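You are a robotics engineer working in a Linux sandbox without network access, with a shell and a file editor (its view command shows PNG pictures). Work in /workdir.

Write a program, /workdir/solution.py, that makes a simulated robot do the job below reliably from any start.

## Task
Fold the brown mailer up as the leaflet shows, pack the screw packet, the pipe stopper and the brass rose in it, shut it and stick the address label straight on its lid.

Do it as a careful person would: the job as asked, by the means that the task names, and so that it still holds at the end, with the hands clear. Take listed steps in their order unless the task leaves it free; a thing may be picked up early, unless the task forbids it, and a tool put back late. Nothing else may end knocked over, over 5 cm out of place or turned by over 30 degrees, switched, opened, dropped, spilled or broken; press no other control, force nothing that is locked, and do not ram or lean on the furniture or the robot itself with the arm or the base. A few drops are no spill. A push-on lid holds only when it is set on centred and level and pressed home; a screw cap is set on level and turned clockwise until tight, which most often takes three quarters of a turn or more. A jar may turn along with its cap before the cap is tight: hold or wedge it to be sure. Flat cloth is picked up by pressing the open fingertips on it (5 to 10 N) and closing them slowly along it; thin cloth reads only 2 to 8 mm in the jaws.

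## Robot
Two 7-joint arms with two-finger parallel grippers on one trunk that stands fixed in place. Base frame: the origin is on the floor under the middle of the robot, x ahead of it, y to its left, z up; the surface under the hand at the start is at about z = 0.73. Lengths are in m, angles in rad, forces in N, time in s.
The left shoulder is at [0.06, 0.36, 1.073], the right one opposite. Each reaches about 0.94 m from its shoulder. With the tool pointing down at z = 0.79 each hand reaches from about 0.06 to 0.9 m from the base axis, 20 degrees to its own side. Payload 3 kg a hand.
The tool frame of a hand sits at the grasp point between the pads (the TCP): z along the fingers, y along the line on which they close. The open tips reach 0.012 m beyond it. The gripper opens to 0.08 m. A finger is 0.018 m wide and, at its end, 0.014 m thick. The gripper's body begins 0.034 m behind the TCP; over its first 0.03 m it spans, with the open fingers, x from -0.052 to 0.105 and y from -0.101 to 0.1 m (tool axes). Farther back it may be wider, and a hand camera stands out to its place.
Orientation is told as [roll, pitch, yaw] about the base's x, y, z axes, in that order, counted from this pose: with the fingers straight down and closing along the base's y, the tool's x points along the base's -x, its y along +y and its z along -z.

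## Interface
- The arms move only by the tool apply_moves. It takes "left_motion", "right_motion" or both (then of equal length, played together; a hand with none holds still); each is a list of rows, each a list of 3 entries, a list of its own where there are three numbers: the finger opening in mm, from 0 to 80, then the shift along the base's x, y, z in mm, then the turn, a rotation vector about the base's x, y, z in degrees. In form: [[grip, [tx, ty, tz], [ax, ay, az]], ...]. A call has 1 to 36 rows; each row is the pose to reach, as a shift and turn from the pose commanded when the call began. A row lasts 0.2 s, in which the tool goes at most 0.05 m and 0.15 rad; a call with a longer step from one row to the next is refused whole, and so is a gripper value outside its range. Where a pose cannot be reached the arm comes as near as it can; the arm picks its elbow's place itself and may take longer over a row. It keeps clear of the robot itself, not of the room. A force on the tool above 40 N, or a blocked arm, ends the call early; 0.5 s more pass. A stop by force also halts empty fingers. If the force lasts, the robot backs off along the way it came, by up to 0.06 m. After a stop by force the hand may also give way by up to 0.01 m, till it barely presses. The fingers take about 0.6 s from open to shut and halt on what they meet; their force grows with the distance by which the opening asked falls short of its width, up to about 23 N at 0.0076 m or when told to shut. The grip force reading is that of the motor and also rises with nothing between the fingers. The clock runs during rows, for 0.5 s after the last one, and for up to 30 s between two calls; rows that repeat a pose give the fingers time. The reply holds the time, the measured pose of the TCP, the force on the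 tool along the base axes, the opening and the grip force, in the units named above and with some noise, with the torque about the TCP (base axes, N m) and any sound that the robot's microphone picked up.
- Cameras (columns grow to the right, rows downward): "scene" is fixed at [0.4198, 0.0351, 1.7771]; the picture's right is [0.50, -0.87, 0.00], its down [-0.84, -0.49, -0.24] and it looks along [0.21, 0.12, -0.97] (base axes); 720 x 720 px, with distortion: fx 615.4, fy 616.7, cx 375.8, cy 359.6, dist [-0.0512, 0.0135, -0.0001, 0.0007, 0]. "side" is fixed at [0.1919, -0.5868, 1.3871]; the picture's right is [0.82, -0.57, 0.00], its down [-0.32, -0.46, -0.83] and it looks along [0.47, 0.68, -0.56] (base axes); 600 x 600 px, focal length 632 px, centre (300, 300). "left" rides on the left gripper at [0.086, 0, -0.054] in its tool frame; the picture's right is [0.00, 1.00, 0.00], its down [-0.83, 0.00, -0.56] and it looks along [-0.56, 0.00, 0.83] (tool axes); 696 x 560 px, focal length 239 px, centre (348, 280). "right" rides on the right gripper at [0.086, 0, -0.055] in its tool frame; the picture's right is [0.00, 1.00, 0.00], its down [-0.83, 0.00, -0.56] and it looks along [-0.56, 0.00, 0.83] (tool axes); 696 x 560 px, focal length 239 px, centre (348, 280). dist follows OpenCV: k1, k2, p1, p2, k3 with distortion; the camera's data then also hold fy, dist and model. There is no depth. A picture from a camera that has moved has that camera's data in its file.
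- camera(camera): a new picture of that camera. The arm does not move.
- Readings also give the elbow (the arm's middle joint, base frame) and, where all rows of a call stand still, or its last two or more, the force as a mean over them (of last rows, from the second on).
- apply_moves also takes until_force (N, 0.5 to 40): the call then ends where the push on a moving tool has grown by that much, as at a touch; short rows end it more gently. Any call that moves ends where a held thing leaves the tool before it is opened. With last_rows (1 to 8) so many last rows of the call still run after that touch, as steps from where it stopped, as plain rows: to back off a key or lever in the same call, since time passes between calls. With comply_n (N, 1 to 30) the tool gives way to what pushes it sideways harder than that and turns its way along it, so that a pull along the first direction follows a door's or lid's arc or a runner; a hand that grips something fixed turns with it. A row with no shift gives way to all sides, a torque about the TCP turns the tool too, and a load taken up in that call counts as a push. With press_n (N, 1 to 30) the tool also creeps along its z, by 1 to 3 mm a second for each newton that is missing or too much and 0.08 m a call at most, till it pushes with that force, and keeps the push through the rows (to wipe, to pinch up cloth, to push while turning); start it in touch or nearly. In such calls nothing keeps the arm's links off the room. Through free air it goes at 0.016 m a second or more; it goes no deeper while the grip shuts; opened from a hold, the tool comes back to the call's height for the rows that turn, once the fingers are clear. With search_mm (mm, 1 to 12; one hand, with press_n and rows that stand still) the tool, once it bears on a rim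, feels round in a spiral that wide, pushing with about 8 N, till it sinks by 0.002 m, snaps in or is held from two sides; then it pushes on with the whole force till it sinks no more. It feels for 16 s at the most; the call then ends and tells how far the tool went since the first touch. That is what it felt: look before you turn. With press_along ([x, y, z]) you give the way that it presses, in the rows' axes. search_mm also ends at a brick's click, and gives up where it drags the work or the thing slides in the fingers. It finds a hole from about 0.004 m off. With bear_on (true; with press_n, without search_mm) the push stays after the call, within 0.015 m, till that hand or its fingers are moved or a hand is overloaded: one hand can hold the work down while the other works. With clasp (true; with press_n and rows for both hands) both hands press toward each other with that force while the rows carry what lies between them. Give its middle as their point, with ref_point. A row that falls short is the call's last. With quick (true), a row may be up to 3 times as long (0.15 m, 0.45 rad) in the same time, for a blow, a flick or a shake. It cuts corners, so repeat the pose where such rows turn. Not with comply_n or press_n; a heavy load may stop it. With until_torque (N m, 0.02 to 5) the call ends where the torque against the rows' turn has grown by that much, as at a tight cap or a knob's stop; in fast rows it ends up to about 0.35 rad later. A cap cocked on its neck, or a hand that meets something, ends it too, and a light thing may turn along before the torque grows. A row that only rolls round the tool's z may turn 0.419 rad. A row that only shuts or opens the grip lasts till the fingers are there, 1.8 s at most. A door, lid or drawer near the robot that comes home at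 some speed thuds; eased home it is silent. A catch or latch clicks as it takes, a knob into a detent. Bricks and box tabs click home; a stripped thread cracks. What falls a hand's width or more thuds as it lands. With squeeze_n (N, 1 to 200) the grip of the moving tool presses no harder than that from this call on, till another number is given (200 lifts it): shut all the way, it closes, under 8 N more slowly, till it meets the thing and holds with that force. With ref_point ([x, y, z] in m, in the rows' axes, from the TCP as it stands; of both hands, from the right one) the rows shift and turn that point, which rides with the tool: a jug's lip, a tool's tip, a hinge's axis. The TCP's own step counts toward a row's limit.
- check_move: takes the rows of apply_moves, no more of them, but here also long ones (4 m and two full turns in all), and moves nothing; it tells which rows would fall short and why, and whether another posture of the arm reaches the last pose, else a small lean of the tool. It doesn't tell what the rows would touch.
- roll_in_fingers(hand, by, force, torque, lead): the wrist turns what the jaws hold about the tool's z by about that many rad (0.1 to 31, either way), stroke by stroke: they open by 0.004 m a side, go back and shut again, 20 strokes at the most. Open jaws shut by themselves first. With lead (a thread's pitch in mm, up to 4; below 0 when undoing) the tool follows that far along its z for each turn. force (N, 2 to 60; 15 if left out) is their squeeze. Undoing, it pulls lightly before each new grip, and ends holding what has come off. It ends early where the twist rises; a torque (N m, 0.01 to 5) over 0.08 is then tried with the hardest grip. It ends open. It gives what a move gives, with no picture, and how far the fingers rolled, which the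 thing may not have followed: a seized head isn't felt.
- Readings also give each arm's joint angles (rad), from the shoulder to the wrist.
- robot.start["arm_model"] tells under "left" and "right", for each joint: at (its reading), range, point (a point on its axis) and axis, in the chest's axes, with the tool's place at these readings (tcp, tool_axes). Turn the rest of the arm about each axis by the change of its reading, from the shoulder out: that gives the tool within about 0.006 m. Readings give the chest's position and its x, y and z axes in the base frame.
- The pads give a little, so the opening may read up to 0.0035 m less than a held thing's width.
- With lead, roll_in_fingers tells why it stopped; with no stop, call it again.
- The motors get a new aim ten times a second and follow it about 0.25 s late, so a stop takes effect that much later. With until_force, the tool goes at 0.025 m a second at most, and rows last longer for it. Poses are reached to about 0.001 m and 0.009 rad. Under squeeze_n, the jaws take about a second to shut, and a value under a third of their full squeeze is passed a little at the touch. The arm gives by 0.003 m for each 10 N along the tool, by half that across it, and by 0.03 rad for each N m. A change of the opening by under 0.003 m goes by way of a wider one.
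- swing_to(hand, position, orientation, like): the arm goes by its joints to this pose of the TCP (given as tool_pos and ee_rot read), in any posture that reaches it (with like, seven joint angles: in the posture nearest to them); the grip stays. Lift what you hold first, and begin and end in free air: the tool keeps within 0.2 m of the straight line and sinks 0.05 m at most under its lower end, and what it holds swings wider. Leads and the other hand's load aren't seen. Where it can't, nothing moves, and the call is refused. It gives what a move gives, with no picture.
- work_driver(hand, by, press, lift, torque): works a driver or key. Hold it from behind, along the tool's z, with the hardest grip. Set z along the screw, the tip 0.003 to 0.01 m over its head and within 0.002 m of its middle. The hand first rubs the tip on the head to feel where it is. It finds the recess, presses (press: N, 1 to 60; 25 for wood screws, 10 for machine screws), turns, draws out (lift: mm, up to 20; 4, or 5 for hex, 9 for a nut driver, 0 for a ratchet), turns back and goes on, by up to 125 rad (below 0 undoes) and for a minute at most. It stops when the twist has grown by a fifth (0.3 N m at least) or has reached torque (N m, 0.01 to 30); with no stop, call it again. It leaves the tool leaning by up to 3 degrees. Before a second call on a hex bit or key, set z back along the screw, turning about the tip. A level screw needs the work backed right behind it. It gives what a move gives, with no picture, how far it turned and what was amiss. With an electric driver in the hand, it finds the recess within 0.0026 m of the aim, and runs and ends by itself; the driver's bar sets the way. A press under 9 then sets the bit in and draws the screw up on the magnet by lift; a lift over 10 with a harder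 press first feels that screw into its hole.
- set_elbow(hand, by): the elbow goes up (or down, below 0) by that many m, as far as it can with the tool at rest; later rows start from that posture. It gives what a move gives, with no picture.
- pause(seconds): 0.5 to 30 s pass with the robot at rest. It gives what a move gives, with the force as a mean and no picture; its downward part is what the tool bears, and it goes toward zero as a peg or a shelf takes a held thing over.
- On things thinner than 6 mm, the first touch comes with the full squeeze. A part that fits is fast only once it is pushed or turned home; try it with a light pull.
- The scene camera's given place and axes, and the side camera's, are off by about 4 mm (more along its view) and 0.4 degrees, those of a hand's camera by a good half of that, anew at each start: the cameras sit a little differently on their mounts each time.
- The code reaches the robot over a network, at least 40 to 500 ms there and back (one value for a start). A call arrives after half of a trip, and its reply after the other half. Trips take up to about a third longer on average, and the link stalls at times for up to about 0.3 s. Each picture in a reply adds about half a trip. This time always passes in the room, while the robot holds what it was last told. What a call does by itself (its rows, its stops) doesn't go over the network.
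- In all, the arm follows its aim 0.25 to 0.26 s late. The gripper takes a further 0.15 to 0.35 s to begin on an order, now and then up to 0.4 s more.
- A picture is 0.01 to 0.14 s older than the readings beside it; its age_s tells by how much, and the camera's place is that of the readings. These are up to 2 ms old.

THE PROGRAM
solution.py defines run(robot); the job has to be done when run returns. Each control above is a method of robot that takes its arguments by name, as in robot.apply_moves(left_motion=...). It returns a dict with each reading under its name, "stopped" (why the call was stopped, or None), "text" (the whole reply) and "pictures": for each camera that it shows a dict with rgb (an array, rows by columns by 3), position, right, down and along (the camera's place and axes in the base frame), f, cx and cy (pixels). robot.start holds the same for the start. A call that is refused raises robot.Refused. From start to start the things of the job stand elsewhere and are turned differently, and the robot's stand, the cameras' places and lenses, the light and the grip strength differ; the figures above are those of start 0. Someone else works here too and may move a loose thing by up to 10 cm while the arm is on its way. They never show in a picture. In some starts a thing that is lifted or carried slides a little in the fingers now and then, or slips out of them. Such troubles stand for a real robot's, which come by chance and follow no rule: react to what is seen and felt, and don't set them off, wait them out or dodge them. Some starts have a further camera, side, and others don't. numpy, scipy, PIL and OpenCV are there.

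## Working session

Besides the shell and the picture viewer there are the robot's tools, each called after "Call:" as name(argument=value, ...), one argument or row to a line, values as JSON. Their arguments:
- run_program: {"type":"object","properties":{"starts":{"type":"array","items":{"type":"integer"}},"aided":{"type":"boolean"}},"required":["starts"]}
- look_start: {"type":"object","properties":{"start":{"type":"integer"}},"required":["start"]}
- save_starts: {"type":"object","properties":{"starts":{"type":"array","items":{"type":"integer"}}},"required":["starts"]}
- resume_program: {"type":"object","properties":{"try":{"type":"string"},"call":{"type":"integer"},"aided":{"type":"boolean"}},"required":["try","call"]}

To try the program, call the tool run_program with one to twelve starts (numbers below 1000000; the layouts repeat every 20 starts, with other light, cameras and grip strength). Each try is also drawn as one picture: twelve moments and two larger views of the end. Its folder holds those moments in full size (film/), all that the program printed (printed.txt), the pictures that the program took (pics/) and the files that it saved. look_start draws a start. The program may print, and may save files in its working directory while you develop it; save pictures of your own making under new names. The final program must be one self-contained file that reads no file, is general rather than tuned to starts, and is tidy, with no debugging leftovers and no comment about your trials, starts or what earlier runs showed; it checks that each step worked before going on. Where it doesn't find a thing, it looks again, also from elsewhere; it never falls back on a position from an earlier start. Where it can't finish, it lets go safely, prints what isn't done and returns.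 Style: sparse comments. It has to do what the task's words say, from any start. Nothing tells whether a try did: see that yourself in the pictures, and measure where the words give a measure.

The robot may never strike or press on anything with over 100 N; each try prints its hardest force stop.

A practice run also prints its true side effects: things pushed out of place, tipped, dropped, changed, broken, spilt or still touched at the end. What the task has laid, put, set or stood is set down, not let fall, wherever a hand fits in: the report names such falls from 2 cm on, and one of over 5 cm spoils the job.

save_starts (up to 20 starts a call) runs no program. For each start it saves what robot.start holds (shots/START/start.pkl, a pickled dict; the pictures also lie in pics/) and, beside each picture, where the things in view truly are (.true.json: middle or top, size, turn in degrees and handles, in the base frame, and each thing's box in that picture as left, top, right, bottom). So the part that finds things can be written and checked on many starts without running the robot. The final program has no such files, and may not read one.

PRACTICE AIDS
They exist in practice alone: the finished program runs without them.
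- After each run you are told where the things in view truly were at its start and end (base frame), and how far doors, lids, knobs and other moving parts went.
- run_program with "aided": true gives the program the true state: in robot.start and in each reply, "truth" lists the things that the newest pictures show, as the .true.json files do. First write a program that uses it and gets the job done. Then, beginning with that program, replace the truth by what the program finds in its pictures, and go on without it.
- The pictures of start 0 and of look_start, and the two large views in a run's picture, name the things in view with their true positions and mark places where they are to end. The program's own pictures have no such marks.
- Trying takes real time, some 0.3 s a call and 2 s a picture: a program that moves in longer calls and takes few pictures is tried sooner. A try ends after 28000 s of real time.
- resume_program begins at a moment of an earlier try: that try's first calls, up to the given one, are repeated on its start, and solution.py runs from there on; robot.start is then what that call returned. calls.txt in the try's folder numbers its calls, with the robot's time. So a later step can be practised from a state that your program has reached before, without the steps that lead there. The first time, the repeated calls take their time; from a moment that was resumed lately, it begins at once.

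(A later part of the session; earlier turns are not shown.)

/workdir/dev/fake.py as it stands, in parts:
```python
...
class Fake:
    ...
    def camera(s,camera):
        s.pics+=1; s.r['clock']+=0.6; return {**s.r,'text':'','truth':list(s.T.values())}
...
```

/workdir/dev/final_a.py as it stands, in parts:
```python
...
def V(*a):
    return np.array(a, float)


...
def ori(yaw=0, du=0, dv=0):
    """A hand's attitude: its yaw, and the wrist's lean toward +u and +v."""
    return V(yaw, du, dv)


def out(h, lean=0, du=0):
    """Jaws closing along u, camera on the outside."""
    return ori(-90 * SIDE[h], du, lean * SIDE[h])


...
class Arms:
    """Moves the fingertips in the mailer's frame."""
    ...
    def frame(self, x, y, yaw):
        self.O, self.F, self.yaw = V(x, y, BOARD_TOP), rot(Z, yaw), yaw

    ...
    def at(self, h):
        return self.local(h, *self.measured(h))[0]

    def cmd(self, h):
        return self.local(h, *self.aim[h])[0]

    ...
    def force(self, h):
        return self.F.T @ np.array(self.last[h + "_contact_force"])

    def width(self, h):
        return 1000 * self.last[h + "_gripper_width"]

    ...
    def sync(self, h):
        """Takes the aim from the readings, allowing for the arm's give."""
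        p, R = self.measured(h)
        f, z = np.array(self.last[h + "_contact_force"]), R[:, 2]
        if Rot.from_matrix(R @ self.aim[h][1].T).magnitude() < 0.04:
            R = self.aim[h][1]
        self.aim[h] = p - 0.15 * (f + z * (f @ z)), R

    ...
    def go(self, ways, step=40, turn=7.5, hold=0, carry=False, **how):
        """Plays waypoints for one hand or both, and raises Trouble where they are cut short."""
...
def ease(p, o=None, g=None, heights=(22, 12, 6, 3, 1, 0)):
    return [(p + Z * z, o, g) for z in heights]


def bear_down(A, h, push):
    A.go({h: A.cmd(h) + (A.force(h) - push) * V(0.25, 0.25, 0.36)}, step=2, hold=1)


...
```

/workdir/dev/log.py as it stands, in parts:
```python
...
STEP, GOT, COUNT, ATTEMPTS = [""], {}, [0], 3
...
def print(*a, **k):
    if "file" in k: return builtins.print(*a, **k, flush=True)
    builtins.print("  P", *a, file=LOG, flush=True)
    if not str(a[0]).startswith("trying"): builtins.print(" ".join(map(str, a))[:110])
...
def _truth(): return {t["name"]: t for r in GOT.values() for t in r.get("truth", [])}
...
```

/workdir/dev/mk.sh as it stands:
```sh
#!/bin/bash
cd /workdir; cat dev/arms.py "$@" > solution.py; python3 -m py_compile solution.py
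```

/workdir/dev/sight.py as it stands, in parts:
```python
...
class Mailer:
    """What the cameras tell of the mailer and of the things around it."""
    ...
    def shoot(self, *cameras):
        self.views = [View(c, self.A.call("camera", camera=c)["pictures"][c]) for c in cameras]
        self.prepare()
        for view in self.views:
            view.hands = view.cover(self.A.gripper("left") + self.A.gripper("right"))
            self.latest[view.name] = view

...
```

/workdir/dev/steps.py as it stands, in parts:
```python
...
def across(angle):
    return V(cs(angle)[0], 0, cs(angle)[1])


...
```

Call:
run_program(
  starts=[171,151,167,169],
  aided=true,
)

```text
start 171: the program ran to its end; ended at 42 s after 27 calls; force stops 0; side effects: parcel label is still touched; picture: runs/093_start171/film.png
truly, at the start (base frame, m): brown mailer middle [0.443, -0.021, 0.743], turned -82.0 degrees; screw packet middle [0.692, 0.189, 0.75], turned -159.0 degrees; brown mailer inside top [0.447, -0.02, 0.745], turned -82.0 degrees; pipe stopper middle [0.531, 0.294, 0.75], turned 165.0 degrees; brass rose middle [0.606, 0.294, 0.75], turned -167.0 degrees; address label middle [0.496, -0.386, 0.817], turned -90.0 degrees; brown mailer right back ear middle [0.536, -0.117, 0.743], turned to 0.0 degrees (shut 90.0, open 0.0); brown mailer right outer wall middle [0.458, -0.138, 0.743], turned to 0.0 degrees (shut 90.0, open 0.0); brown mailer right wall top middle [0.463, -0.17, 0.743], turned to -0.0 degrees (shut 90.0, open 0.0); teal job board middle [0.514, -0.086, 0.736], turned -90.0 degrees; brown mailer right lid wing middle [0.615, -0.097, 0.743], turned to 0.0 degrees (shut 90.0, open 0.0); brown mailer right inner wall middle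 [0.467, -0.202, 0.743], turned to -0.0 degrees (shut 90.0, open 0.0); brown mailer back wall middle [0.523, -0.01, 0.743], turned to -0.0 degrees (shut 90.0, open 0.0); brown mailer lid middle [0.602, 0.001, 0.743], turned to -0.0 degrees (shut 90.0, open 0.0); brown mailer right front ear middle [0.378, -0.138, 0.743], turned to -0.0 degrees (shut 90.0, open 0.0); brown mailer front wall middle [0.363, -0.031, 0.743], turned to 0.0 degrees (shut 90.0, open 0.0)
truly, at the end (base frame, m): brown mailer middle [0.443, -0.021, 0.743], turned -82.0 degrees; screw packet middle [0.692, 0.189, 0.75], turned -159.0 degrees; brown mailer inside top [0.447, -0.02, 0.745], turned -82.0 degrees; pipe stopper middle [0.531, 0.294, 0.75], turned 165.0 degrees; brass rose middle [0.606, 0.294, 0.75], turned -167.0 degrees; address label middle [0.559, -0.386, 0.85], turned -90.0 degrees; label feeder middle [0.557, -0.386, 0.779], turned -90.0 degrees; brown mailer left inner wall middle [0.419, 0.161, 0.743], turned to 0.0 degrees (shut 90.0, open 0.0); brown mailer left wall top middle [0.423, 0.129, 0.743], turned to 0.0 degrees (shut 90.0, open 0.0); brown mailer left outer wall middle [0.427, 0.096, 0.743], turned to -0.0 degrees (shut 90.0, open 0.0); brown mailer left back ear middle [0.507, 0.096, 0.743], turned to 0.0 degrees (shut 90.0, open 0.0); brown mailer left front ear middle [0.35, 0.075, 0.743], turned to -0.0 degrees (shut 90.0, open 0.0); brown mailer left lid wing middle [0.589, 0.098, 0.743], turned to 0.0 degrees (shut 90.0, open 0.0); brown mailer right inner wall middle [0.467, -0.202, 0.743], turned to 0.0 degrees (shut 90.0, open 0.0); brown mailer back wall middle [0.523, -0.01, 0.743], turned to -0.0 degrees (shut 90.0, open 0.0); brown mailer right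 wall top middle [0.463, -0.17, 0.743], turned to 0.0 degrees (shut 90.0, open 0.0)
truly, parts that move: brown mailer right back ear turns from 90 (shut) to 0 (open) degrees: 0 at the start, 0 to 0 on the way, 0 at the end; brown mailer right outer wall turns from 90 (shut) to 0 (open) degrees: 0 at the start, 0 to 0 on the way, 0 at the end; brown mailer right wall top turns from 90 (shut) to 0 (open) degrees: -0 at the start, -0 to -0 on the way, 0 at the end; brown mailer right lid wing turns from 90 (shut) to 0 (open) degrees: 0 at the start, 0 to 0 on the way, 0 at the end; brown mailer right inner wall turns from 90 (shut) to 0 (open) degrees: -0 at the start, -0 to -0 on the way, 0 at the end; brown mailer back wall turns from 90 (shut) to 0 (open) degrees: -0 at the start, -0 to -0 on the way, -0 at the end; brown mailer lid turns from 90 (shut) to 0 (open) degrees: -0 at the start, -0 to -0 on the way, -0 at the end; brown mailer right front ear turns from 90 (shut) to 0 (open) degrees: -0 at the start, -0 to -0 on the way, -0 at the end
[[0,-1],[0,0],[1,-1],[0,-1],[0,-1],[0,0],[0,1],[0,0],[1,0]]
[9.0, 5.0, -9.0] -8 46 [0.559, -0.386, 0.85]

start 151: the program ran to its end; ended at 47 s after 27 calls; force stops 0; side effects: parcel label is still touched; picture: runs/093_start151/film.png
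truly, at the start (base frame, m): brown mailer middle [0.443, -0.021, 0.743], turned -82.0 degrees; screw packet middle [0.692, 0.189, 0.75], turned -159.0 degrees; brown mailer inside top [0.447, -0.02, 0.745], turned -82.0 degrees; pipe stopper middle [0.531, 0.294, 0.75], turned 165.0 degrees; brass rose middle [0.606, 0.294, 0.75], turned -167.0 degrees; address label middle [0.496, -0.386, 0.817], turned -90.0 degrees; brown mailer left inner wall middle [0.419, 0.161, 0.743], turned to -0.0 degrees (shut 90.0, open 0.0); brown mailer left wall top middle [0.423, 0.129, 0.743], turned to -0.0 degrees (shut 90.0, open 0.0); brown mailer left back ear middle [0.507, 0.096, 0.743], turned to 0.0 degrees (shut 90.0, open 0.0); brown mailer left outer wall middle [0.427, 0.096, 0.743], turned to 0.0 degrees (shut 90.0, open 0.0); brown mailer left lid wing middle [0.589, 0.098, 0.743], turned to 0.0 degrees (shut 90.0, open 0.0); brown mailer right back ear middle [0.536, -0.117, 0.743], turned to 0.0 degrees (shut 90.0, open 0.0); brown mailer right wall top middle [0.463, -0.17, 0.743], turned to -0.0 degrees (shut 90.0, open 0.0); brown mailer right inner wall middle [0.467, -0.202, 0.743], turned to -0.0 degrees (shut 90.0, open 0.0); brown mailer right outer wall middle [0.458, -0.138, 0.743], turned to 0.0 degrees (shut 90.0, open 0.0); brown mailer left front ear middle [0.35, 0.075, 0.743], turned to -0.0 degrees (shut 90.0, open 0.0)
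truly, at the end (base frame, m): brown mailer middle [0.443, -0.021, 0.743], turned -82.0 degrees; screw packet middle [0.692, 0.189, 0.75], turned -159.0 degrees; brown mailer inside top [0.447, -0.02, 0.745], turned -82.0 degrees; pipe stopper middle [0.531, 0.294, 0.75], turned 165.0 degrees; brass rose middle [0.606, 0.294, 0.75], turned -167.0 degrees; address label middle [0.56, -0.386, 0.849], turned -89.0 degrees; label feeder middle [0.557, -0.386, 0.779], turned -90.0 degrees; brown mailer left inner wall middle [0.419, 0.161, 0.743], turned to 0.0 degrees (shut 90.0, open 0.0); brown mailer left wall top middle [0.423, 0.129, 0.743], turned to 0.0 degrees (shut 90.0, open 0.0); brown mailer left outer wall middle [0.427, 0.096, 0.743], turned to -0.0 degrees (shut 90.0, open 0.0); brown mailer left back ear middle [0.507, 0.096, 0.743], turned to 0.0 degrees (shut 90.0, open 0.0); brown mailer left front ear middle [0.35, 0.075, 0.743], turned to -0.0 degrees (shut 90.0, open 0.0); brown mailer left lid wing middle [0.589, 0.098, 0.743], turned to 0.0 degrees (shut 90.0, open 0.0); brown mailer right inner wall middle [0.467, -0.202, 0.743], turned to 0.0 degrees (shut 90.0, open 0.0); brown mailer back wall middle [0.523, -0.01, 0.743], turned to -0.0 degrees (shut 90.0, open 0.0); brown mailer right wall top middle [0.463, -0.17, 0.743], turned to 0.0 degrees (shut 90.0, open 0.0)
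truly, parts that move: brown mailer left inner wall turns from 90 (shut) to 0 (open) degrees: -0 at the start, -0 to -0 on the way, 0 at the end; brown mailer left wall top turns from 90 (shut) to 0 (open) degrees: -0 at the start, -0 to -0 on the way, 0 at the end; brown mailer left back ear turns from 90 (shut) to 0 (open) degrees: 0 at the start, 0 to 0 on the way, 0 at the end; brown mailer left outer wall turns from 90 (shut) to 0 (open) degrees: 0 at the start, 0 to 0 on the way, -0 at the end; brown mailer left lid wing turns from 90 (shut) to 0 (open) degrees: 0 at the start, 0 to 0 on the way, 0 at the end; brown mailer right back ear turns from 90 (shut) to 0 (open) degrees: 0 at the start, 0 to 0 on the way, 0 at the end; brown mailer right wall top turns from 90 (shut) to 0 (open) degrees: -0 at the start, -0 to -0 on the way, 0 at the end; brown mailer right inner wall turns from 90 (shut) to 0 (open) degrees: -0 at the start, -0 to -0 on the way, 0 at the end
[[1,0],[0,0],[0,0],[0,1],[0,0],[0,0],[0,0],[0,-1],[1,0]]
[9.0, 6.0, -9.0] -7 46 [0.56, -0.386, 0.849]

start 167: the program ran to its end; ended at 48 s after 29 calls; force stops 0; side effects: parcel label is still touched; picture: runs/093_start167/film.png
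truly, at the start (base frame, m): brown mailer middle [0.488, -0.04, 0.743], turned -90.0 degrees; screw packet middle [0.705, 0.31, 0.75], turned 72.0 degrees; brown mailer inside top [0.492, -0.04, 0.745], turned -90.0 degrees; pipe stopper middle [0.501, 0.304, 0.75], turned 102.0 degrees; brass rose middle [0.595, 0.252, 0.75], turned -63.0 degrees; address label middle [0.543, -0.34, 0.817], turned -90.0 degrees; label feeder middle [0.604, -0.34, 0.779], turned -90.0 degrees; brown mailer right back ear middle [0.568, -0.147, 0.743], turned to 0.0 degrees (shut 90.0, open 0.0); brown mailer right lid wing middle [0.649, -0.138, 0.743], turned to 0.0 degrees (shut 90.0, open 0.0); brown mailer right inner wall middle [0.488, -0.223, 0.743], turned to -0.0 degrees (shut 90.0, open 0.0); brown mailer right wall top middle [0.488, -0.191, 0.743], turned to -0.0 degrees (shut 90.0, open 0.0); brown mailer right outer wall middle [0.488, -0.158, 0.743], turned to 0.0 degrees (shut 90.0, open 0.0); brown mailer back wall middle [0.569, -0.04, 0.743], turned to -0.0 degrees (shut 90.0, open 0.0); brown mailer lid middle [0.648, -0.04, 0.743], turned to -0.0 degrees (shut 90.0, open 0.0); teal job board middle [0.563, -0.04, 0.736], turned -90.0 degrees; brown mailer right front ear middle [0.408, -0.147, 0.743], turned to -0.0 degrees (shut 90.0, open 0.0)
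truly, at the end (base frame, m): brown mailer middle [0.488, -0.04, 0.743], turned -90.0 degrees; screw packet middle [0.705, 0.31, 0.75], turned 72.0 degrees; brown mailer inside top [0.492, -0.04, 0.745], turned -90.0 degrees; pipe stopper middle [0.501, 0.304, 0.75], turned 102.0 degrees; brass rose middle [0.595, 0.252, 0.75], turned -63.0 degrees; address label middle [0.607, -0.341, 0.85], turned -89.0 degrees; label feeder middle [0.604, -0.34, 0.779], turned -90.0 degrees; brown mailer left inner wall middle [0.488, 0.143, 0.743], turned to 0.0 degrees (shut 90.0, open 0.0); brown mailer left wall top middle [0.488, 0.111, 0.743], turned to 0.0 degrees (shut 90.0, open 0.0); brown mailer left outer wall middle [0.488, 0.078, 0.743], turned to -0.0 degrees (shut 90.0, open 0.0); brown mailer left back ear middle [0.568, 0.068, 0.743], turned to 0.0 degrees (shut 90.0, open 0.0); brown mailer right inner wall middle [0.488, -0.223, 0.743], turned to 0.0 degrees (shut 90.0, open 0.0); brown mailer left front ear middle [0.409, 0.068, 0.743], turned to -0.0 degrees (shut 90.0, open 0.0); brown mailer right wall top middle [0.488, -0.191, 0.743], turned to 0.0 degrees (shut 90.0, open 0.0); brown mailer left lid wing middle [0.649, 0.059, 0.743], turned to 0.0 degrees (shut 90.0, open 0.0); brown mailer right back ear middle [0.568, -0.147, 0.743], turned to 0.0 degrees (shut 90.0, open 0.0)
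truly, parts that move: brown mailer right back ear turns from 90 (shut) to 0 (open) degrees: 0 at the start, 0 to 0 on the way, 0 at the end; brown mailer right lid wing turns from 90 (shut) to 0 (open) degrees: 0 at the start, 0 to 0 on the way, 0 at the end; brown mailer right inner wall turns from 90 (shut) to 0 (open) degrees: -0 at the start, -0 to -0 on the way, 0 at the end; brown mailer right wall top turns from 90 (shut) to 0 (open) degrees: -0 at the start, -0 to -0 on the way, 0 at the end; brown mailer right outer wall turns from 90 (shut) to 0 (open) degrees: 0 at the start, 0 to 0 on the way, -0 at the end; brown mailer back wall turns from 90 (shut) to 0 (open) degrees: -0 at the start, -0 to -0 on the way, -0 at the end; brown mailer lid turns from 90 (shut) to 0 (open) degrees: -0 at the start, -0 to -0 on the way, -0 at the end; brown mailer right front ear turns from 90 (shut) to 0 (open) degrees: -0 at the start, -0 to -0 on the way, -0 at the end
pressed 3 [ 1. -0.  3.] [  78.6 -306.9   75.8]
[[0,0],[0,0],[0,0],[0,-1],[0,0],[0,0],[1,0],[0,-1],[-1,0]]
[8.0, 4.0, -9.0] 1 47 [0.607, -0.341, 0.85]

start 169: the program ran to its end; ended at 53 s after 29 calls; force stops 0; side effects: parcel label is still touched; picture: runs/093_start169/film.png
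truly, at the start (base frame, m): brown mailer middle [0.538, -0.04, 0.743], turned -90.0 degrees; screw packet middle [0.719, 0.276, 0.75], turned -99.0 degrees; brown mailer inside top [0.542, -0.04, 0.745], turned -90.0 degrees; pipe stopper middle [0.598, 0.325, 0.75], turned -112.0 degrees; brass rose middle [0.5, 0.285, 0.75], turned 38.0 degrees; address label middle [0.593, -0.34, 0.817], turned -90.0 degrees; label feeder middle [0.654, -0.34, 0.779], turned -90.0 degrees; brown mailer right back ear middle [0.618, -0.147, 0.743], turned to 0.0 degrees (shut 90.0, open 0.0); brown mailer right inner wall middle [0.538, -0.223, 0.743], turned to -0.0 degrees (shut 90.0, open 0.0); brown mailer right wall top middle [0.538, -0.191, 0.743], turned to -0.0 degrees (shut 90.0, open 0.0); brown mailer right lid wing middle [0.699, -0.138, 0.743], turned to 0.0 degrees (shut 90.0, open 0.0); brown mailer right outer wall middle [0.538, -0.158, 0.743], turned to 0.0 degrees (shut 90.0, open 0.0); brown mailer left inner wall middle [0.538, 0.143, 0.743], turned to -0.0 degrees (shut 90.0, open 0.0); brown mailer right front ear middle [0.458, -0.147, 0.743], turned to -0.0 degrees (shut 90.0, open 0.0); brown mailer back wall middle [0.619, -0.04, 0.743], turned to -0.0 degrees (shut 90.0, open 0.0); teal job board middle [0.613, -0.04, 0.736], turned -90.0 degrees
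truly, at the end (base frame, m): brown mailer middle [0.538, -0.04, 0.743], turned -90.0 degrees; screw packet middle [0.719, 0.276, 0.75], turned -99.0 degrees; brown mailer inside top [0.542, -0.04, 0.745], turned -90.0 degrees; pipe stopper middle [0.598, 0.325, 0.75], turned -112.0 degrees; brass rose middle [0.5, 0.285, 0.75], turned 38.0 degrees; address label middle [0.658, -0.34, 0.848], turned -90.0 degrees; label feeder middle [0.654, -0.34, 0.779], turned -90.0 degrees; brown mailer left inner wall middle [0.538, 0.143, 0.743], turned to 0.0 degrees (shut 90.0, open 0.0); brown mailer left wall top middle [0.538, 0.111, 0.743], turned to 0.0 degrees (shut 90.0, open 0.0); brown mailer left outer wall middle [0.538, 0.078, 0.743], turned to -0.0 degrees (shut 90.0, open 0.0); brown mailer left back ear middle [0.618, 0.068, 0.743], turned to 0.0 degrees (shut 90.0, open 0.0); brown mailer right inner wall middle [0.538, -0.223, 0.743], turned to 0.0 degrees (shut 90.0, open 0.0); brown mailer left front ear middle [0.458, 0.068, 0.743], turned to -0.0 degrees (shut 90.0, open 0.0); brown mailer right wall top middle [0.538, -0.191, 0.743], turned to 0.0 degrees (shut 90.0, open 0.0); brown mailer right back ear middle [0.618, -0.147, 0.743], turned to 0.0 degrees (shut 90.0, open 0.0); brown mailer left lid wing middle [0.699, 0.059, 0.743], turned to 0.0 degrees (shut 90.0, open 0.0)
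truly, parts that move: brown mailer right back ear turns from 90 (shut) to 0 (open) degrees: 0 at the start, 0 to 0 on the way, 0 at the end; brown mailer right inner wall turns from 90 (shut) to 0 (open) degrees: -0 at the start, -0 to -0 on the way, 0 at the end; brown mailer right wall top turns from 90 (shut) to 0 (open) degrees: -0 at the start, -0 to -0 on the way, 0 at the end; brown mailer right lid wing turns from 90 (shut) to 0 (open) degrees: 0 at the start, 0 to 0 on the way, 0 at the end; brown mailer right outer wall turns from 90 (shut) to 0 (open) degrees: 0 at the start, 0 to 0 on the way, -0 at the end; brown mailer left inner wall turns from 90 (shut) to 0 (open) degrees: -0 at the start, -0 to -0 on the way, 0 at the end; brown mailer right front ear turns from 90 (shut) to 0 (open) degrees: -0 at the start, -0 to -0 on the way, -0 at the end; brown mailer back wall turns from 90 (shut) to 0 (open) degrees: -0 at the start, -0 to -0 on the way, -0 at the end
pressed 8 [-2. -0.  6.] [  78.6 -306.1   76. ]
[[0,0],[0,1],[0,0],[-1,1],[0,0],[0,0],[0,0],[0,0],[-1,0]]
[8.0, 6.0, -9.0] 0 46 [0.658, -0.34, 0.848]
```

```bash
cd /workdir; cat > dev/x_peel2.py <<'E'

def run(robot):
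    A = Arms(robot); M = Mailer(A); STEP[0] = "stick"; h = "right"
    A.frame(459, -74, 0); A.grip[h] = 0; A.sync(h)
    fs = []
    F = lambda: fs.append(np.round(A.force(h)).astype(int).tolist())
    def state():
        M.shoot(h); T = _truth(); t = T["address label"]
        print(A.at(h).round(1), A.force(h).round(1), "w%.1f" % A.width(h), t["centre"], t["tilt"], T.get("label feeder", {}).get("centre"))
    print(A.last["right_moment"], A.last["right_joint angles"])
    state(); robot.camera(camera="side")
    A.go({"left": [V(20, 100, 230), (V(100, -150, 230), ori(-150))]}, hold=1); robot.camera(camera="left")
    edge = V(35 + 20, -313 - 6, 75)
    for a, r in ((50, 32), (90, 32), (120, 32), (130, 37), (130, 42), (130, 47), (130, 55)):
        A.go({h: edge + across(180 - a) * r}, step=6, hold=2); F()
        if a in (50, 120): state()
        if np.linalg.norm(A.force(h)) > 9: break
    print(str(fs).replace(" ", "")); state(); robot.camera(camera="left")
E
bash dev/mk.sh dev/sight.py dev/steps.py dev/log.py dev/x_peel2.py
```

```text
(no output)
```

Call:
resume_program(
  try="092_start171",
  call=329,
  aided=true,
)

```text
start 171: the program ran to its end; ended at 788 s after 17 calls; force stops 0; side effects: none; picture: runs/094_start171/film.png
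truly, at the start (base frame, m): brown mailer middle [0.443, -0.021, 0.743], turned -82.0 degrees; screw packet middle [0.692, 0.189, 0.75], turned -159.0 degrees; brown mailer inside top [0.447, -0.02, 0.745], turned -82.0 degrees; pipe stopper middle [0.531, 0.294, 0.75], turned 165.0 degrees; brass rose middle [0.606, 0.294, 0.75], turned -167.0 degrees; address label middle [0.496, -0.386, 0.817], turned -90.0 degrees; brown mailer right back ear middle [0.536, -0.117, 0.743], turned to 0.0 degrees (shut 90.0, open 0.0); brown mailer right outer wall middle [0.458, -0.138, 0.743], turned to 0.0 degrees (shut 90.0, open 0.0); brown mailer right wall top middle [0.463, -0.17, 0.743], turned to -0.0 degrees (shut 90.0, open 0.0); teal job board middle [0.514, -0.086, 0.736], turned -90.0 degrees; brown mailer right lid wing middle [0.615, -0.097, 0.743], turned to 0.0 degrees (shut 90.0, open 0.0); brown mailer right inner wall middle [0.467, -0.202, 0.743], turned to -0.0 degrees (shut 90.0, open 0.0); brown mailer back wall middle [0.523, -0.01, 0.743], turned to -0.0 degrees (shut 90.0, open 0.0); brown mailer lid middle [0.602, 0.001, 0.743], turned to -0.0 degrees (shut 90.0, open 0.0); brown mailer right front ear middle [0.378, -0.138, 0.743], turned to -0.0 degrees (shut 90.0, open 0.0); brown mailer front wall middle [0.363, -0.031, 0.743], turned to 0.0 degrees (shut 90.0, open 0.0)
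truly, at the end (base frame, m): address label middle [0.488, -0.388, 0.818], turned -90.0 degrees; label feeder middle [0.546, -0.387, 0.779], turned -90.0 degrees; brown mailer right wall top middle [0.459, -0.158, 0.802], turned to 90.4 degrees (shut 90.0, open 0.0); brown mailer right lid wing middle [0.46, -0.15, 0.779], turned to 89.0 degrees (shut 90.0, open 0.0); brown mailer right outer wall middle [0.459, -0.161, 0.773], turned to 89.5 degrees (shut 90.0, open 0.0); brown mailer right inner wall middle [0.459, -0.154, 0.774], turned to 88.9 degrees (shut 90.0, open 0.0); brown mailer right front ear middle [0.427, -0.158, 0.774], turned to 89.4 degrees (shut 90.0, open 0.0); brown mailer lid middle [0.459, -0.073, 0.8], turned to 91.3 degrees (shut 90.0, open 0.0); brown mailer back wall middle [0.51, -0.073, 0.773], turned to 91.3 degrees (shut 90.0, open 0.0); teal job board middle [0.514, -0.086, 0.736], turned -90.0 degrees; brown mailer tuck flap middle [0.41, -0.073, 0.772], turned to 88.0 degrees (shut 90.0, open 0.0); brown mailer front wall middle [0.404, -0.073, 0.773], turned to 83.7 degrees (shut 90.0, open 0.0); cloth middle [0.602, -0.661, 0.741]; brown mailer left wall top middle [0.458, 0.012, 0.803], turned to 89.2 degrees (shut 90.0, open 0.0); brown mailer left inner wall middle [0.458, 0.009, 0.774], turned to 90.1 degrees (shut 90.0, open 0.0); brown mailer left outer wall middle [0.458, 0.016, 0.773], turned to 89.5 degrees (shut 90.0, open 0.0)
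truly, parts that move: brown mailer right back ear turns from 90 (shut) to 0 (open) degrees: 0 at the start, -23.8 to 147.7 on the way, 89.5 at the end; brown mailer right outer wall turns from 90 (shut) to 0 (open) degrees: 0 at the start, -0.4 to 90.4 on the way, 89.5 at the end; brown mailer right wall top turns from 90 (shut) to 0 (open) degrees: -0 at the start, -1 to 98.9 on the way, 90.4 at the end; brown mailer right lid wing turns from 90 (shut) to 0 (open) degrees: 0 at the start, 0 to 169.4 on the way, 89 at the end; brown mailer right inner wall turns from 90 (shut) to 0 (open) degrees: -0 at the start, -0 to 108.7 on the way, 88.9 at the end; brown mailer back wall turns from 90 (shut) to 0 (open) degrees: -0 at the start, -0.1 to 146.5 on the way, 91.3 at the end; brown mailer lid turns from 90 (shut) to 0 (open) degrees: -0 at the start, -1.4 to 91.4 on the way, 91.3 at the end; brown mailer right front ear turns from 90 (shut) to 0 (open) degrees: -0 at the start, -26.6 to 156.2 on the way, 89.4 at the end
[-0.13, 0.12, 0.05] [-1.871, 1.082, 1.25, 2.751, -2.658, 0.67, -0.044]
[  23.6 -321.2   89.1] [  2.8  -0.8 -10.7] w1.0 [0.495, -0.388, 0.83] 4 [0.55, -0.388, 0.783]
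[  33.3 -317.2  100.9] [-0.1  0.2 -0.8] w0.0 [0.488, -0.388, 0.818] 0 [0.546, -0.387, 0.779]
[  71.7 -317.   104.3] [ 0.  -0.2  0.2] w0.0 [0.488, -0.388, 0.818] 0 [0.546, -0.387, 0.779]
[[0,0,-1],[0,0,0],[0,0,0],[0,-1,0],[0,0,0],[-1,0,1],[0,0,0]]
[  89.4 -316.6  118.3] [-0.3  0.3  0.3] w0.0 [0.488, -0.388, 0.818] 0 [0.546, -0.387, 0.779]
```

```bash
cd /workdir; ls runs/094_start171/pics | tr '\n' ' '; python3 -c "
from PIL import Image
import glob
R=sorted(glob.glob('runs/094_start171/pics/*_right.png')); L=sorted(glob.glob('runs/094_start171/pics/*_left.png')); S=sorted(glob.glob('runs/094_start171/pics/*_side.png'))
print(R,L,S)
W=Image.new('RGB',(520*3,560*2))
for i,f in enumerate(R[-4:-1]): W.paste(Image.open(f).crop((255,240,435,434)).resize((520,560),Image.LANCZOS),(520*i,0))
W.paste(Image.open(L[-2]),(0,560)); W.paste(Image.open(S[-1]).resize((560,560)),(720,560))
W.save('/tmp/a.png')"; cat runs/094_start171/moves.txt | cut -c1-260
```

```text
380_right.json 380_right.png 381_side.json 381_side.png 385_left.json 385_left.png 387_right.json 387_right.png 390_right.json 390_right.png 395_right.json 395_right.png 396_left.json 396_left.png ['runs/094_start171/pics/380_right.png', 'runs/094_start171/pics/387_right.png', 'runs/094_start171/pics/390_right.png', 'runs/094_start171/pics/395_right.png'] ['runs/094_start171/pics/385_left.png', 'runs/094_start171/pics/396_left.png'] ['runs/094_start171/pics/381_side.png']
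  P [-0.13, 0.12, 0.05] [-1.871, 1.082, 1.25, 2.751, -2.658, 0.67, -0.044]
  shoot0 stick t772 c0
  P [  23.6 -321.2   89.1] [  2.8  -0.8 -10.7] w1.0 [0.495, -0.388, 0.83] 4 [0.55, -0.388, 0.783]
go:194 t776 c0 |l [66.5,-51.6,229.4] d[0,-3,0] F[0,0,0] w80 |R [22.2,-319.1,92.7] d[0,-2,-1] F[0,-1,0] w0 e1.20 q2.8,-2.7,0.7,-0.0
run:1402 t777 c0 |L [100.7,-148.6,229.6] d[-1,-1,0] F[0,0,0] w80 e1.17 q1.0,-1.0,1.5,-1.4 |r [21.8,-319.4,93.0] d[0,-2,-1] F[0,1,0] w0
run:1405 t779 c0 |l [101.2,-148.2,230.2] d[-1,-2,0] F[1,0,-1] w80 |R [33.3,-317.2,100.9] d[1,-2,-1] F[0,0,-1] w0 e1.21 q2.7,-2.6,0.7,-0.0
  shoot1 stick t779 c0
  P [  33.3 -317.2  100.9] [-0.1  0.2 -0.8] w0.0 [0.488, -0.388, 0.818] 0 [0.546, -0.387, 0.779]
run:1405 t781 c0 |l [101.2,-148.2,230.3] d[-1,-2,0] F[0,0,1] w80 |R [54.4,-316.7,108.7] d[1,-2,-2] F[0,0,0] w0 e1.21 q2.7,-2.6,0.7,-0.1
run:1405 t782 c0 |l [101.2,-148.2,230.3] d[-1,-2,0] F[0,0,0] w80 |R [71.7,-317.0,104.3] d[-1,-2,-2] F[0,0,0] w0 e1.20 q2.6,-2.5,0.7,-0.1
  shoot2 stick t782 c0
  P [  71.7 -317.   104.3] [ 0.  -0.2  0.2] w0.0 [0.488, -0.388, 0.818] 0 [0.546, -0.387, 0.779]
run:1405 t784 c0 |l [101.2,-148.2,230.3] d[-1,-2,0] F[0,0,1] w80 |R [79.3,-316.5,104.2] d[-1,-3,-1] F[0,-1,0] w0 e1.20 q2.6,-2.5,0.7,-0.1
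run:1405 t785 c0 |l [101.2,-148.2,230.2] d[-1,-2,0] F[0,0,0] w80 |R [81.8,-316.7,108.0] d[0,-2,-1] F[0,0,0] w0 e1.20 q2.6,-2.5,0.7,-0.1
run:1405 t786 c0 |l [101.2,-148.2,230.3] d[-1,-2,0] F[0,0,0] w80 |R [85.0,-317.0,112.1] d[0,-2,-1] F[-1,0,1] w0 e1.20 q2.6,-2.5,0.7,-0.1
run:1405 t788 c0 |l [101.2,-148.2,230.2] d[-1,-2,0] F[0,-1,1] w80 |R [89.4,-316.6,118.3] d[1,-2,-1] F[0,0,0] w0 e1.20 q2.6,-2.5,0.7,-0.1
  P [[0,0,-1],[0,0,0],[0,0,0],[0,-1,0],[0,0,0],[-1,0,1],[0,0,0]]
  shoot3 stick t788 c0
  P [  89.4 -316.6  118.3] [-0.3  0.3  0.3] w0.0 [0.488, -0.388, 0.818] 0 [0.546, -0.387, 0.779]
```

View /tmp/a.png

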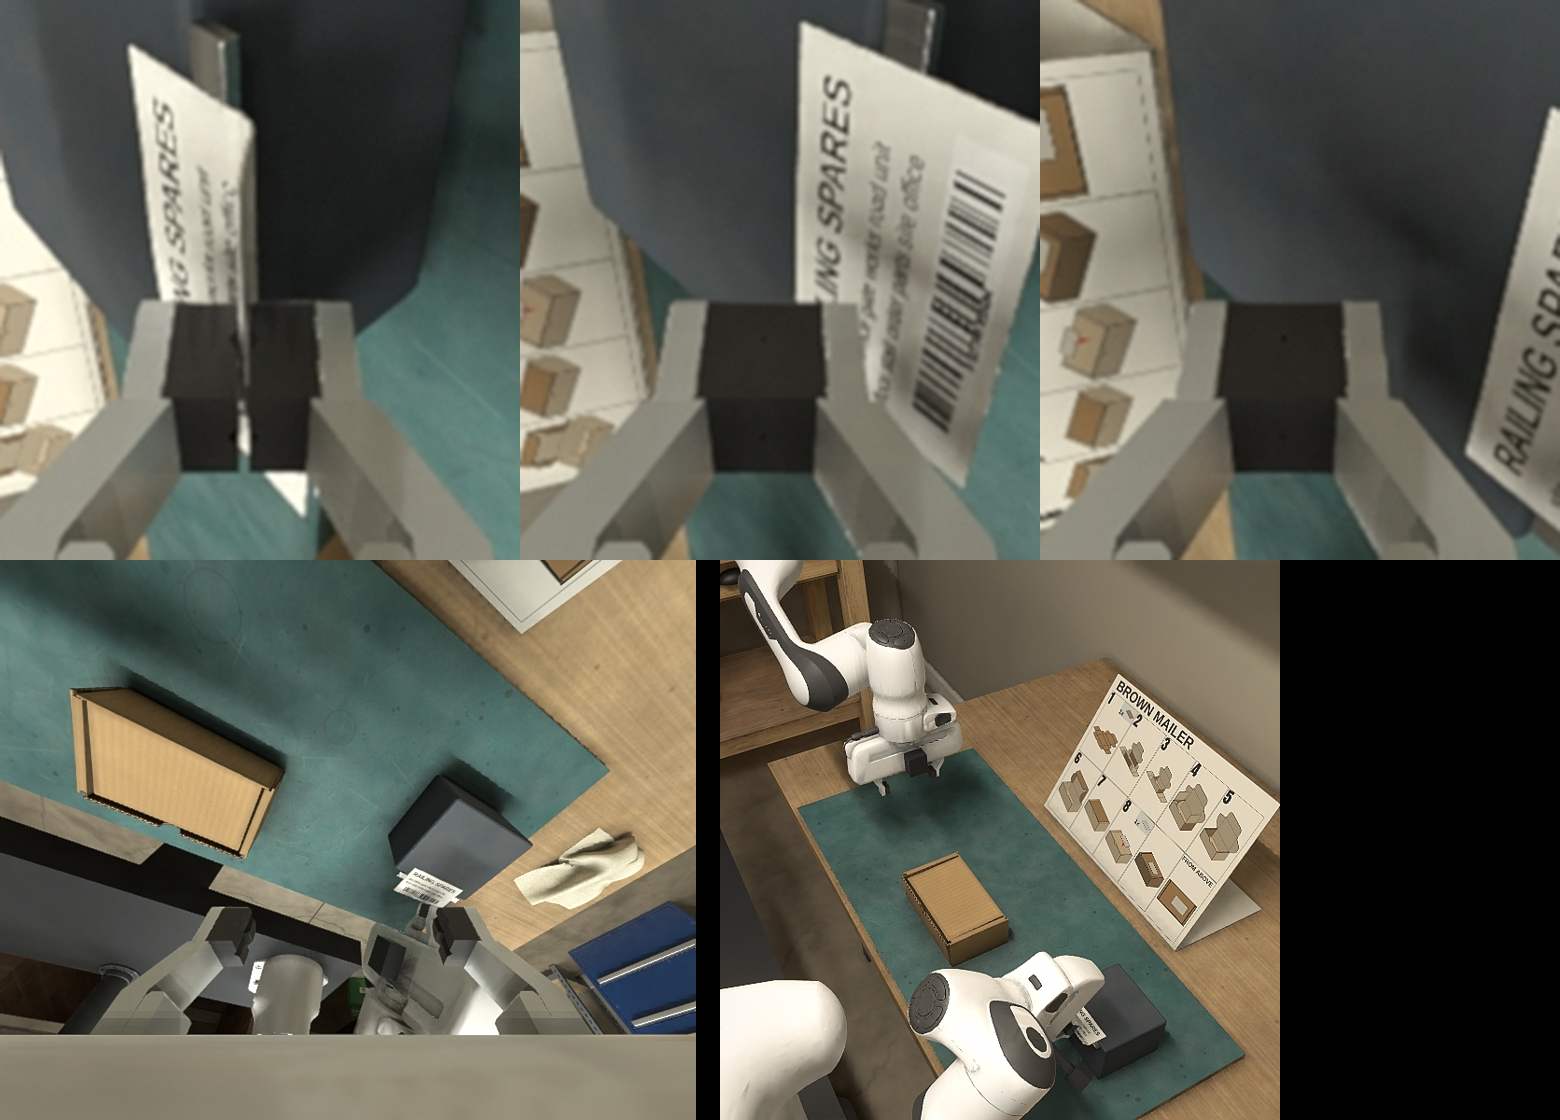

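```bash
cd /workdir; cat > dev/x_peel2.py <<'E'

def run(robot):
    A = Arms(robot); M = Mailer(A); STEP[0] = "stick"; h = "right"
    A.frame(459, -74, 0); A.grip[h] = 0; A.sync(h)
    fs = []
    F = lambda: fs.append(np.round(A.force(h)).astype(int).tolist())
    def state():
        M.shoot(h); T = _truth(); t = T["address label"]
        print(A.at(h).round(1), A.force(h).round(1), "w%.1f" % A.width(h), t["centre"], t["tilt"], T.get("label feeder", {}).get("centre"))
    A.go({h: (A.cmd(h) - Z * 14, None, 0)}, step=7, hold=2, squeeze_n=200); state()
    p = A.cmd(h)
    for du, dz in ((3, 3), (7, 5), (12, 6), (17, 6), (21, 6), (25, 7), (30, 9), (36, 12), (44, 18)):
        A.go({h: p + V(du, 0, dz)}, step=3, hold=2); F()
        if np.linalg.norm(A.force(h)) > 16: break
    print(str(fs).replace(" ", "")); state()
E
bash dev/mk.sh dev/sight.py dev/steps.py dev/log.py dev/x_peel2.py
```

```text
(no output)
```

Call:
resume_program(
  try="092_start171",
  call=329,
  aided=true,
)

```text
start 171: the program ran to its end; ended at 787 s after 12 calls; force stops 0; side effects: parcel label is still touched; picture: runs/095_start171/film.png
truly, at the start (base frame, m): brown mailer middle [0.443, -0.021, 0.743], turned -82.0 degrees; screw packet middle [0.692, 0.189, 0.75], turned -159.0 degrees; brown mailer inside top [0.447, -0.02, 0.745], turned -82.0 degrees; pipe stopper middle [0.531, 0.294, 0.75], turned 165.0 degrees; brass rose middle [0.606, 0.294, 0.75], turned -167.0 degrees; address label middle [0.496, -0.386, 0.817], turned -90.0 degrees; brown mailer right back ear middle [0.536, -0.117, 0.743], turned to 0.0 degrees (shut 90.0, open 0.0); brown mailer right outer wall middle [0.458, -0.138, 0.743], turned to 0.0 degrees (shut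 90.0, open 0.0); brown mailer right wall top middle [0.463, -0.17, 0.743], turned to -0.0 degrees (shut 90.0, open 0.0); teal job board middle [0.514, -0.086, 0.736], turned -90.0 degrees; brown mailer right lid wing middle [0.615, -0.097, 0.743], turned to 0.0 degrees (shut 90.0, open 0.0); brown mailer right inner wall middle [0.467, -0.202, 0.743], turned to -0.0 degrees (shut 90.0, open 0.0); brown mailer back wall middle [0.523, -0.01, 0.743], turned to -0.0 degrees (shut 90.0, open 0.0); brown mailer lid middle [0.602, 0.001, 0.743], turned to -0.0 degrees (shut 90.0, open 0.0); brown mailer right front ear middle [0.378, -0.138, 0.743], turned to -0.0 degrees (shut 90.0, open 0.0); brown mailer front wall middle [0.363, -0.031, 0.743], turned to 0.0 degrees (shut 90.0, open 0.0)
truly, at the end (base frame, m): address label middle [0.533, -0.386, 0.839], turned -90.0 degrees; label feeder middle [0.584, -0.386, 0.788], turned -90.0 degrees; brown mailer left wall top middle [0.458, 0.012, 0.803], turned to 89.2 degrees (shut 90.0, open 0.0); brown mailer left outer wall middle [0.458, 0.016, 0.773], turned to 89.5 degrees (shut 90.0, open 0.0); brown mailer left inner wall middle [0.458, 0.009, 0.774], turned to 90.1 degrees (shut 90.0, open 0.0); brown mailer left front ear middle [0.426, 0.012, 0.774], turned to 89.4 degrees (shut 90.0, open 0.0); brown mailer lid middle [0.459, -0.073, 0.8], turned to 91.3 degrees (shut 90.0, open 0.0); brown mailer back wall middle [0.51, -0.073, 0.773], turned to 91.3 degrees (shut 90.0, open 0.0); brown mailer right wall top middle [0.459, -0.158, 0.802], turned to 90.4 degrees (shut 90.0, open 0.0); brown mailer tuck flap middle [0.41, -0.073, 0.772], turned to 88.1 degrees (shut 90.0, open 0.0); brown mailer right outer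 wall middle [0.459, -0.161, 0.773], turned to 89.5 degrees (shut 90.0, open 0.0); brown mailer front wall middle [0.404, -0.073, 0.773], turned to 83.7 degrees (shut 90.0, open 0.0); brown mailer right inner wall middle [0.459, -0.154, 0.774], turned to 88.9 degrees (shut 90.0, open 0.0); brown mailer right lid wing middle [0.46, -0.15, 0.779], turned to 89.0 degrees (shut 90.0, open 0.0); brown mailer right front ear middle [0.427, -0.158, 0.774], turned to 89.4 degrees (shut 90.0, open 0.0); teal job board middle [0.515, -0.086, 0.736], turned -90.0 degrees
truly, parts that move: brown mailer right back ear turns from 90 (shut) to 0 (open) degrees: 0 at the start, 0 to 0 on the way, 0 at the end; brown mailer right outer wall turns from 90 (shut) to 0 (open) degrees: 0 at the start, 0 to 89.5 on the way, 89.5 at the end; brown mailer right wall top turns from 90 (shut) to 0 (open) degrees: -0 at the start, -0 to 90.4 on the way, 90.4 at the end; brown mailer right lid wing turns from 90 (shut) to 0 (open) degrees: 0 at the start, 0 to 89 on the way, 89 at the end; brown mailer right inner wall turns from 90 (shut) to 0 (open) degrees: -0 at the start, -0 to 88.9 on the way, 88.9 at the end; brown mailer back wall turns from 90 (shut) to 0 (open) degrees: -0 at the start, -0 to 91.3 on the way, 91.3 at the end; brown mailer lid turns from 90 (shut) to 0 (open) degrees: -0 at the start, -0 to 91.4 on the way, 91.3 at the end; brown mailer right front ear turns from 90 (shut) to 0 (open) degrees: -0 at the start, -0 to 89.4 on the way, 89.4 at the end
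[  19.8 -320.1   80.4] [-8.3 -2.4  1.8] w0.5 [0.491, -0.387, 0.822] 0 [0.549, -0.387, 0.779]
[[-11,-3,-2],[-8,-1,-5],[-8,0,-4],[-7,2,-5],[-6,0,-6],[-11,0,-2],[-10,-1,-3],[-8,-1,-3],[-10,-1,-1]]
[  61.9 -318.9   98.5] [-10.1  -1.3  -1.4] w0.5 [0.533, -0.386, 0.839] 9 [0.584, -0.386, 0.788]
```

```bash
cd /workdir; cat > dev/x_peel2.py <<'E'

def run(robot):
    A = Arms(robot); M = Mailer(A); STEP[0] = "stick"; h = "right"; k = "left"
    A.frame(459, -74, 0); A.grip[h] = 0; A.sync(h)
    fs = []
    F = lambda: fs.append(np.round(A.force(h)).astype(int).tolist())
    def state():
        M.shoot(h); T = _truth(); t = T["address label"]
        print(A.at(h).round(1), A.force(h).round(1), "w%.1f" % A.width(h), t["centre"], t["tilt"], T.get("label feeder", {}).get("centre"))
    A.go({h: (A.cmd(h) - V(3, 0, 13), None, 0)}, step=7, hold=2, squeeze_n=200)
    q = V(115, -305, 75)
    A.go({k: [V(60, 100, 200), (V(125, -200, 200), out(k, 15), 0), q + Z * 70] + ease(q)}, hold=1)
    for _ in range(2): bear_down(A, k, Z * 30)
    print(A.at(k).round(), A.force(k).round()); state()
    p = A.cmd(h)
    for d in (2, 4, 6, 8, 10, 12, 14, 16, 18, 20, 23):
        A.go({h: p + V(0, 0, d)}, step=3, hold=1); F()
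        if np.linalg.norm(A.force(h)) > 30: break
    print(str(fs).replace(" ", "")); state()
E
bash dev/mk.sh dev/sight.py dev/steps.py dev/log.py dev/x_peel2.py
```

```text
(no output)
```

Call:
resume_program(
  try="092_start171",
  call=329,
  aided=true,
)

```text
start 171: the program crashed; ended at 777 s after 2 calls; force stops 0; side effects: parcel label is still touched; picture: runs/096_start171/film.png
truly, at the start (base frame, m): brown mailer middle [0.443, -0.021, 0.743], turned -82.0 degrees; screw packet middle [0.692, 0.189, 0.75], turned -159.0 degrees; brown mailer inside top [0.447, -0.02, 0.745], turned -82.0 degrees; pipe stopper middle [0.531, 0.294, 0.75], turned 165.0 degrees; brass rose middle [0.606, 0.294, 0.75], turned -167.0 degrees; address label middle [0.496, -0.386, 0.817], turned -90.0 degrees; brown mailer right back ear middle [0.536, -0.117, 0.743], turned to 0.0 degrees (shut 90.0, open 0.0); brown mailer right outer wall middle [0.458, -0.138, 0.743], turned to 0.0 degrees (shut 90.0, open 0.0); brown mailer right wall top middle [0.463, -0.17, 0.743], turned to -0.0 degrees (shut 90.0, open 0.0); teal job board middle [0.514, -0.086, 0.736], turned -90.0 degrees; brown mailer right lid wing middle [0.615, -0.097, 0.743], turned to 0.0 degrees (shut 90.0, open 0.0); brown mailer right inner wall middle [0.467, -0.202, 0.743], turned to -0.0 degrees (shut 90.0, open 0.0); brown mailer back wall middle [0.523, -0.01, 0.743], turned to -0.0 degrees (shut 90.0, open 0.0); brown mailer lid middle [0.602, 0.001, 0.743], turned to -0.0 degrees (shut 90.0, open 0.0); brown mailer right front ear middle [0.378, -0.138, 0.743], turned to -0.0 degrees (shut 90.0, open 0.0); brown mailer front wall middle [0.363, -0.031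, 0.743], turned to 0.0 degrees (shut 90.0, open 0.0)
truly, at the end (base frame, m): address label middle [0.489, -0.388, 0.822], turned -90.0 degrees; label feeder middle [0.547, -0.387, 0.779], turned -90.0 degrees; brown mailer right wall top middle [0.459, -0.158, 0.802], turned to 90.4 degrees (shut 90.0, open 0.0); brown mailer right outer wall middle [0.459, -0.161, 0.773], turned to 89.5 degrees (shut 90.0, open 0.0); brown mailer right front ear middle [0.427, -0.158, 0.774], turned to 89.4 degrees (shut 90.0, open 0.0); brown mailer right inner wall middle [0.459, -0.154, 0.774], turned to 88.9 degrees (shut 90.0, open 0.0); brown mailer right lid wing middle [0.46, -0.15, 0.779], turned to 89.0 degrees (shut 90.0, open 0.0); brown mailer back wall middle [0.51, -0.073, 0.773], turned to 91.3 degrees (shut 90.0, open 0.0); brown mailer lid middle [0.459, -0.073, 0.8], turned to 91.3 degrees (shut 90.0, open 0.0); teal job board middle [0.514, -0.086, 0.736], turned -90.0 degrees; cloth middle [0.602, -0.661, 0.741]; brown mailer tuck flap middle [0.41, -0.073, 0.772], turned to 88.0 degrees (shut 90.0, open 0.0); brown mailer front wall middle [0.404, -0.073, 0.773], turned to 83.7 degrees (shut 90.0, open 0.0); leaflet middle [0.846, -0.098, 0.863], turned -90.0 degrees; brown mailer left wall top middle [0.458, 0.012, 0.803], turned to 89.2 degrees (shut 90.0, open 0.0); brown mailer left inner wall middle [0.458, 0.009, 0.774], turned to 90.1 degrees (shut 90.0, open 0.0)
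truly, parts that move: brown mailer right back ear turns from 90 (shut) to 0 (open) degrees: 0 at the start, 0 to 0 on the way, 0 at the end; brown mailer right outer wall turns from 90 (shut) to 0 (open) degrees: 0 at the start, 0 to 89.5 on the way, 89.5 at the end; brown mailer right wall top turns from 90 (shut) to 0 (open) degrees: -0 at the start, -0 to 90.4 on the way, 90.4 at the end; brown mailer right lid wing turns from 90 (shut) to 0 (open) degrees: 0 at the start, 0 to 89 on the way, 89 at the end; brown mailer right inner wall turns from 90 (shut) to 0 (open) degrees: -0 at the start, -0 to 88.9 on the way, 88.9 at the end; brown mailer back wall turns from 90 (shut) to 0 (open) degrees: -0 at the start, -0 to 91.3 on the way, 91.3 at the end; brown mailer lid turns from 90 (shut) to 0 (open) degrees: -0 at the start, -0 to 91.4 on the way, 91.3 at the end; brown mailer right front ear turns from 90 (shut) to 0 (open) degrees: -0 at the start, -0 to 89.4 on the way, 89.4 at the end
Traceback (most recent call last):
  File "solution.py", line 1402, in run
    A.go({k: [V(60, 100, 200), (V(125, -200, 200), out(k, 15), 0), q + Z * 70] + ease(q)}, hold=1)
    ~~~~^^^^^^^^^^^^^^^^^^^^^^^^^^^^^^^^^^^^^^^^^^^^^^^^^^^^^^^^^^^^^^^^^^^^^^^^^^^^^^^^^^^^^^^^^^
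  File "solution.py", line 1325, in <lambda>
    new = lambda *a, **k: f(old, *a, **k)
                          ~^^^^^^^^^^^^^^
  File "solution.py", line 1378, in _
    try: old(A, ways, *a, **k)
         ~~~^^^^^^^^^^^^^^^^^^
  File "solution.py", line 197, in go
    raise Trouble(stop or "a pose was out of reach")
<run_path>.Trouble: a pose was out of reach
```

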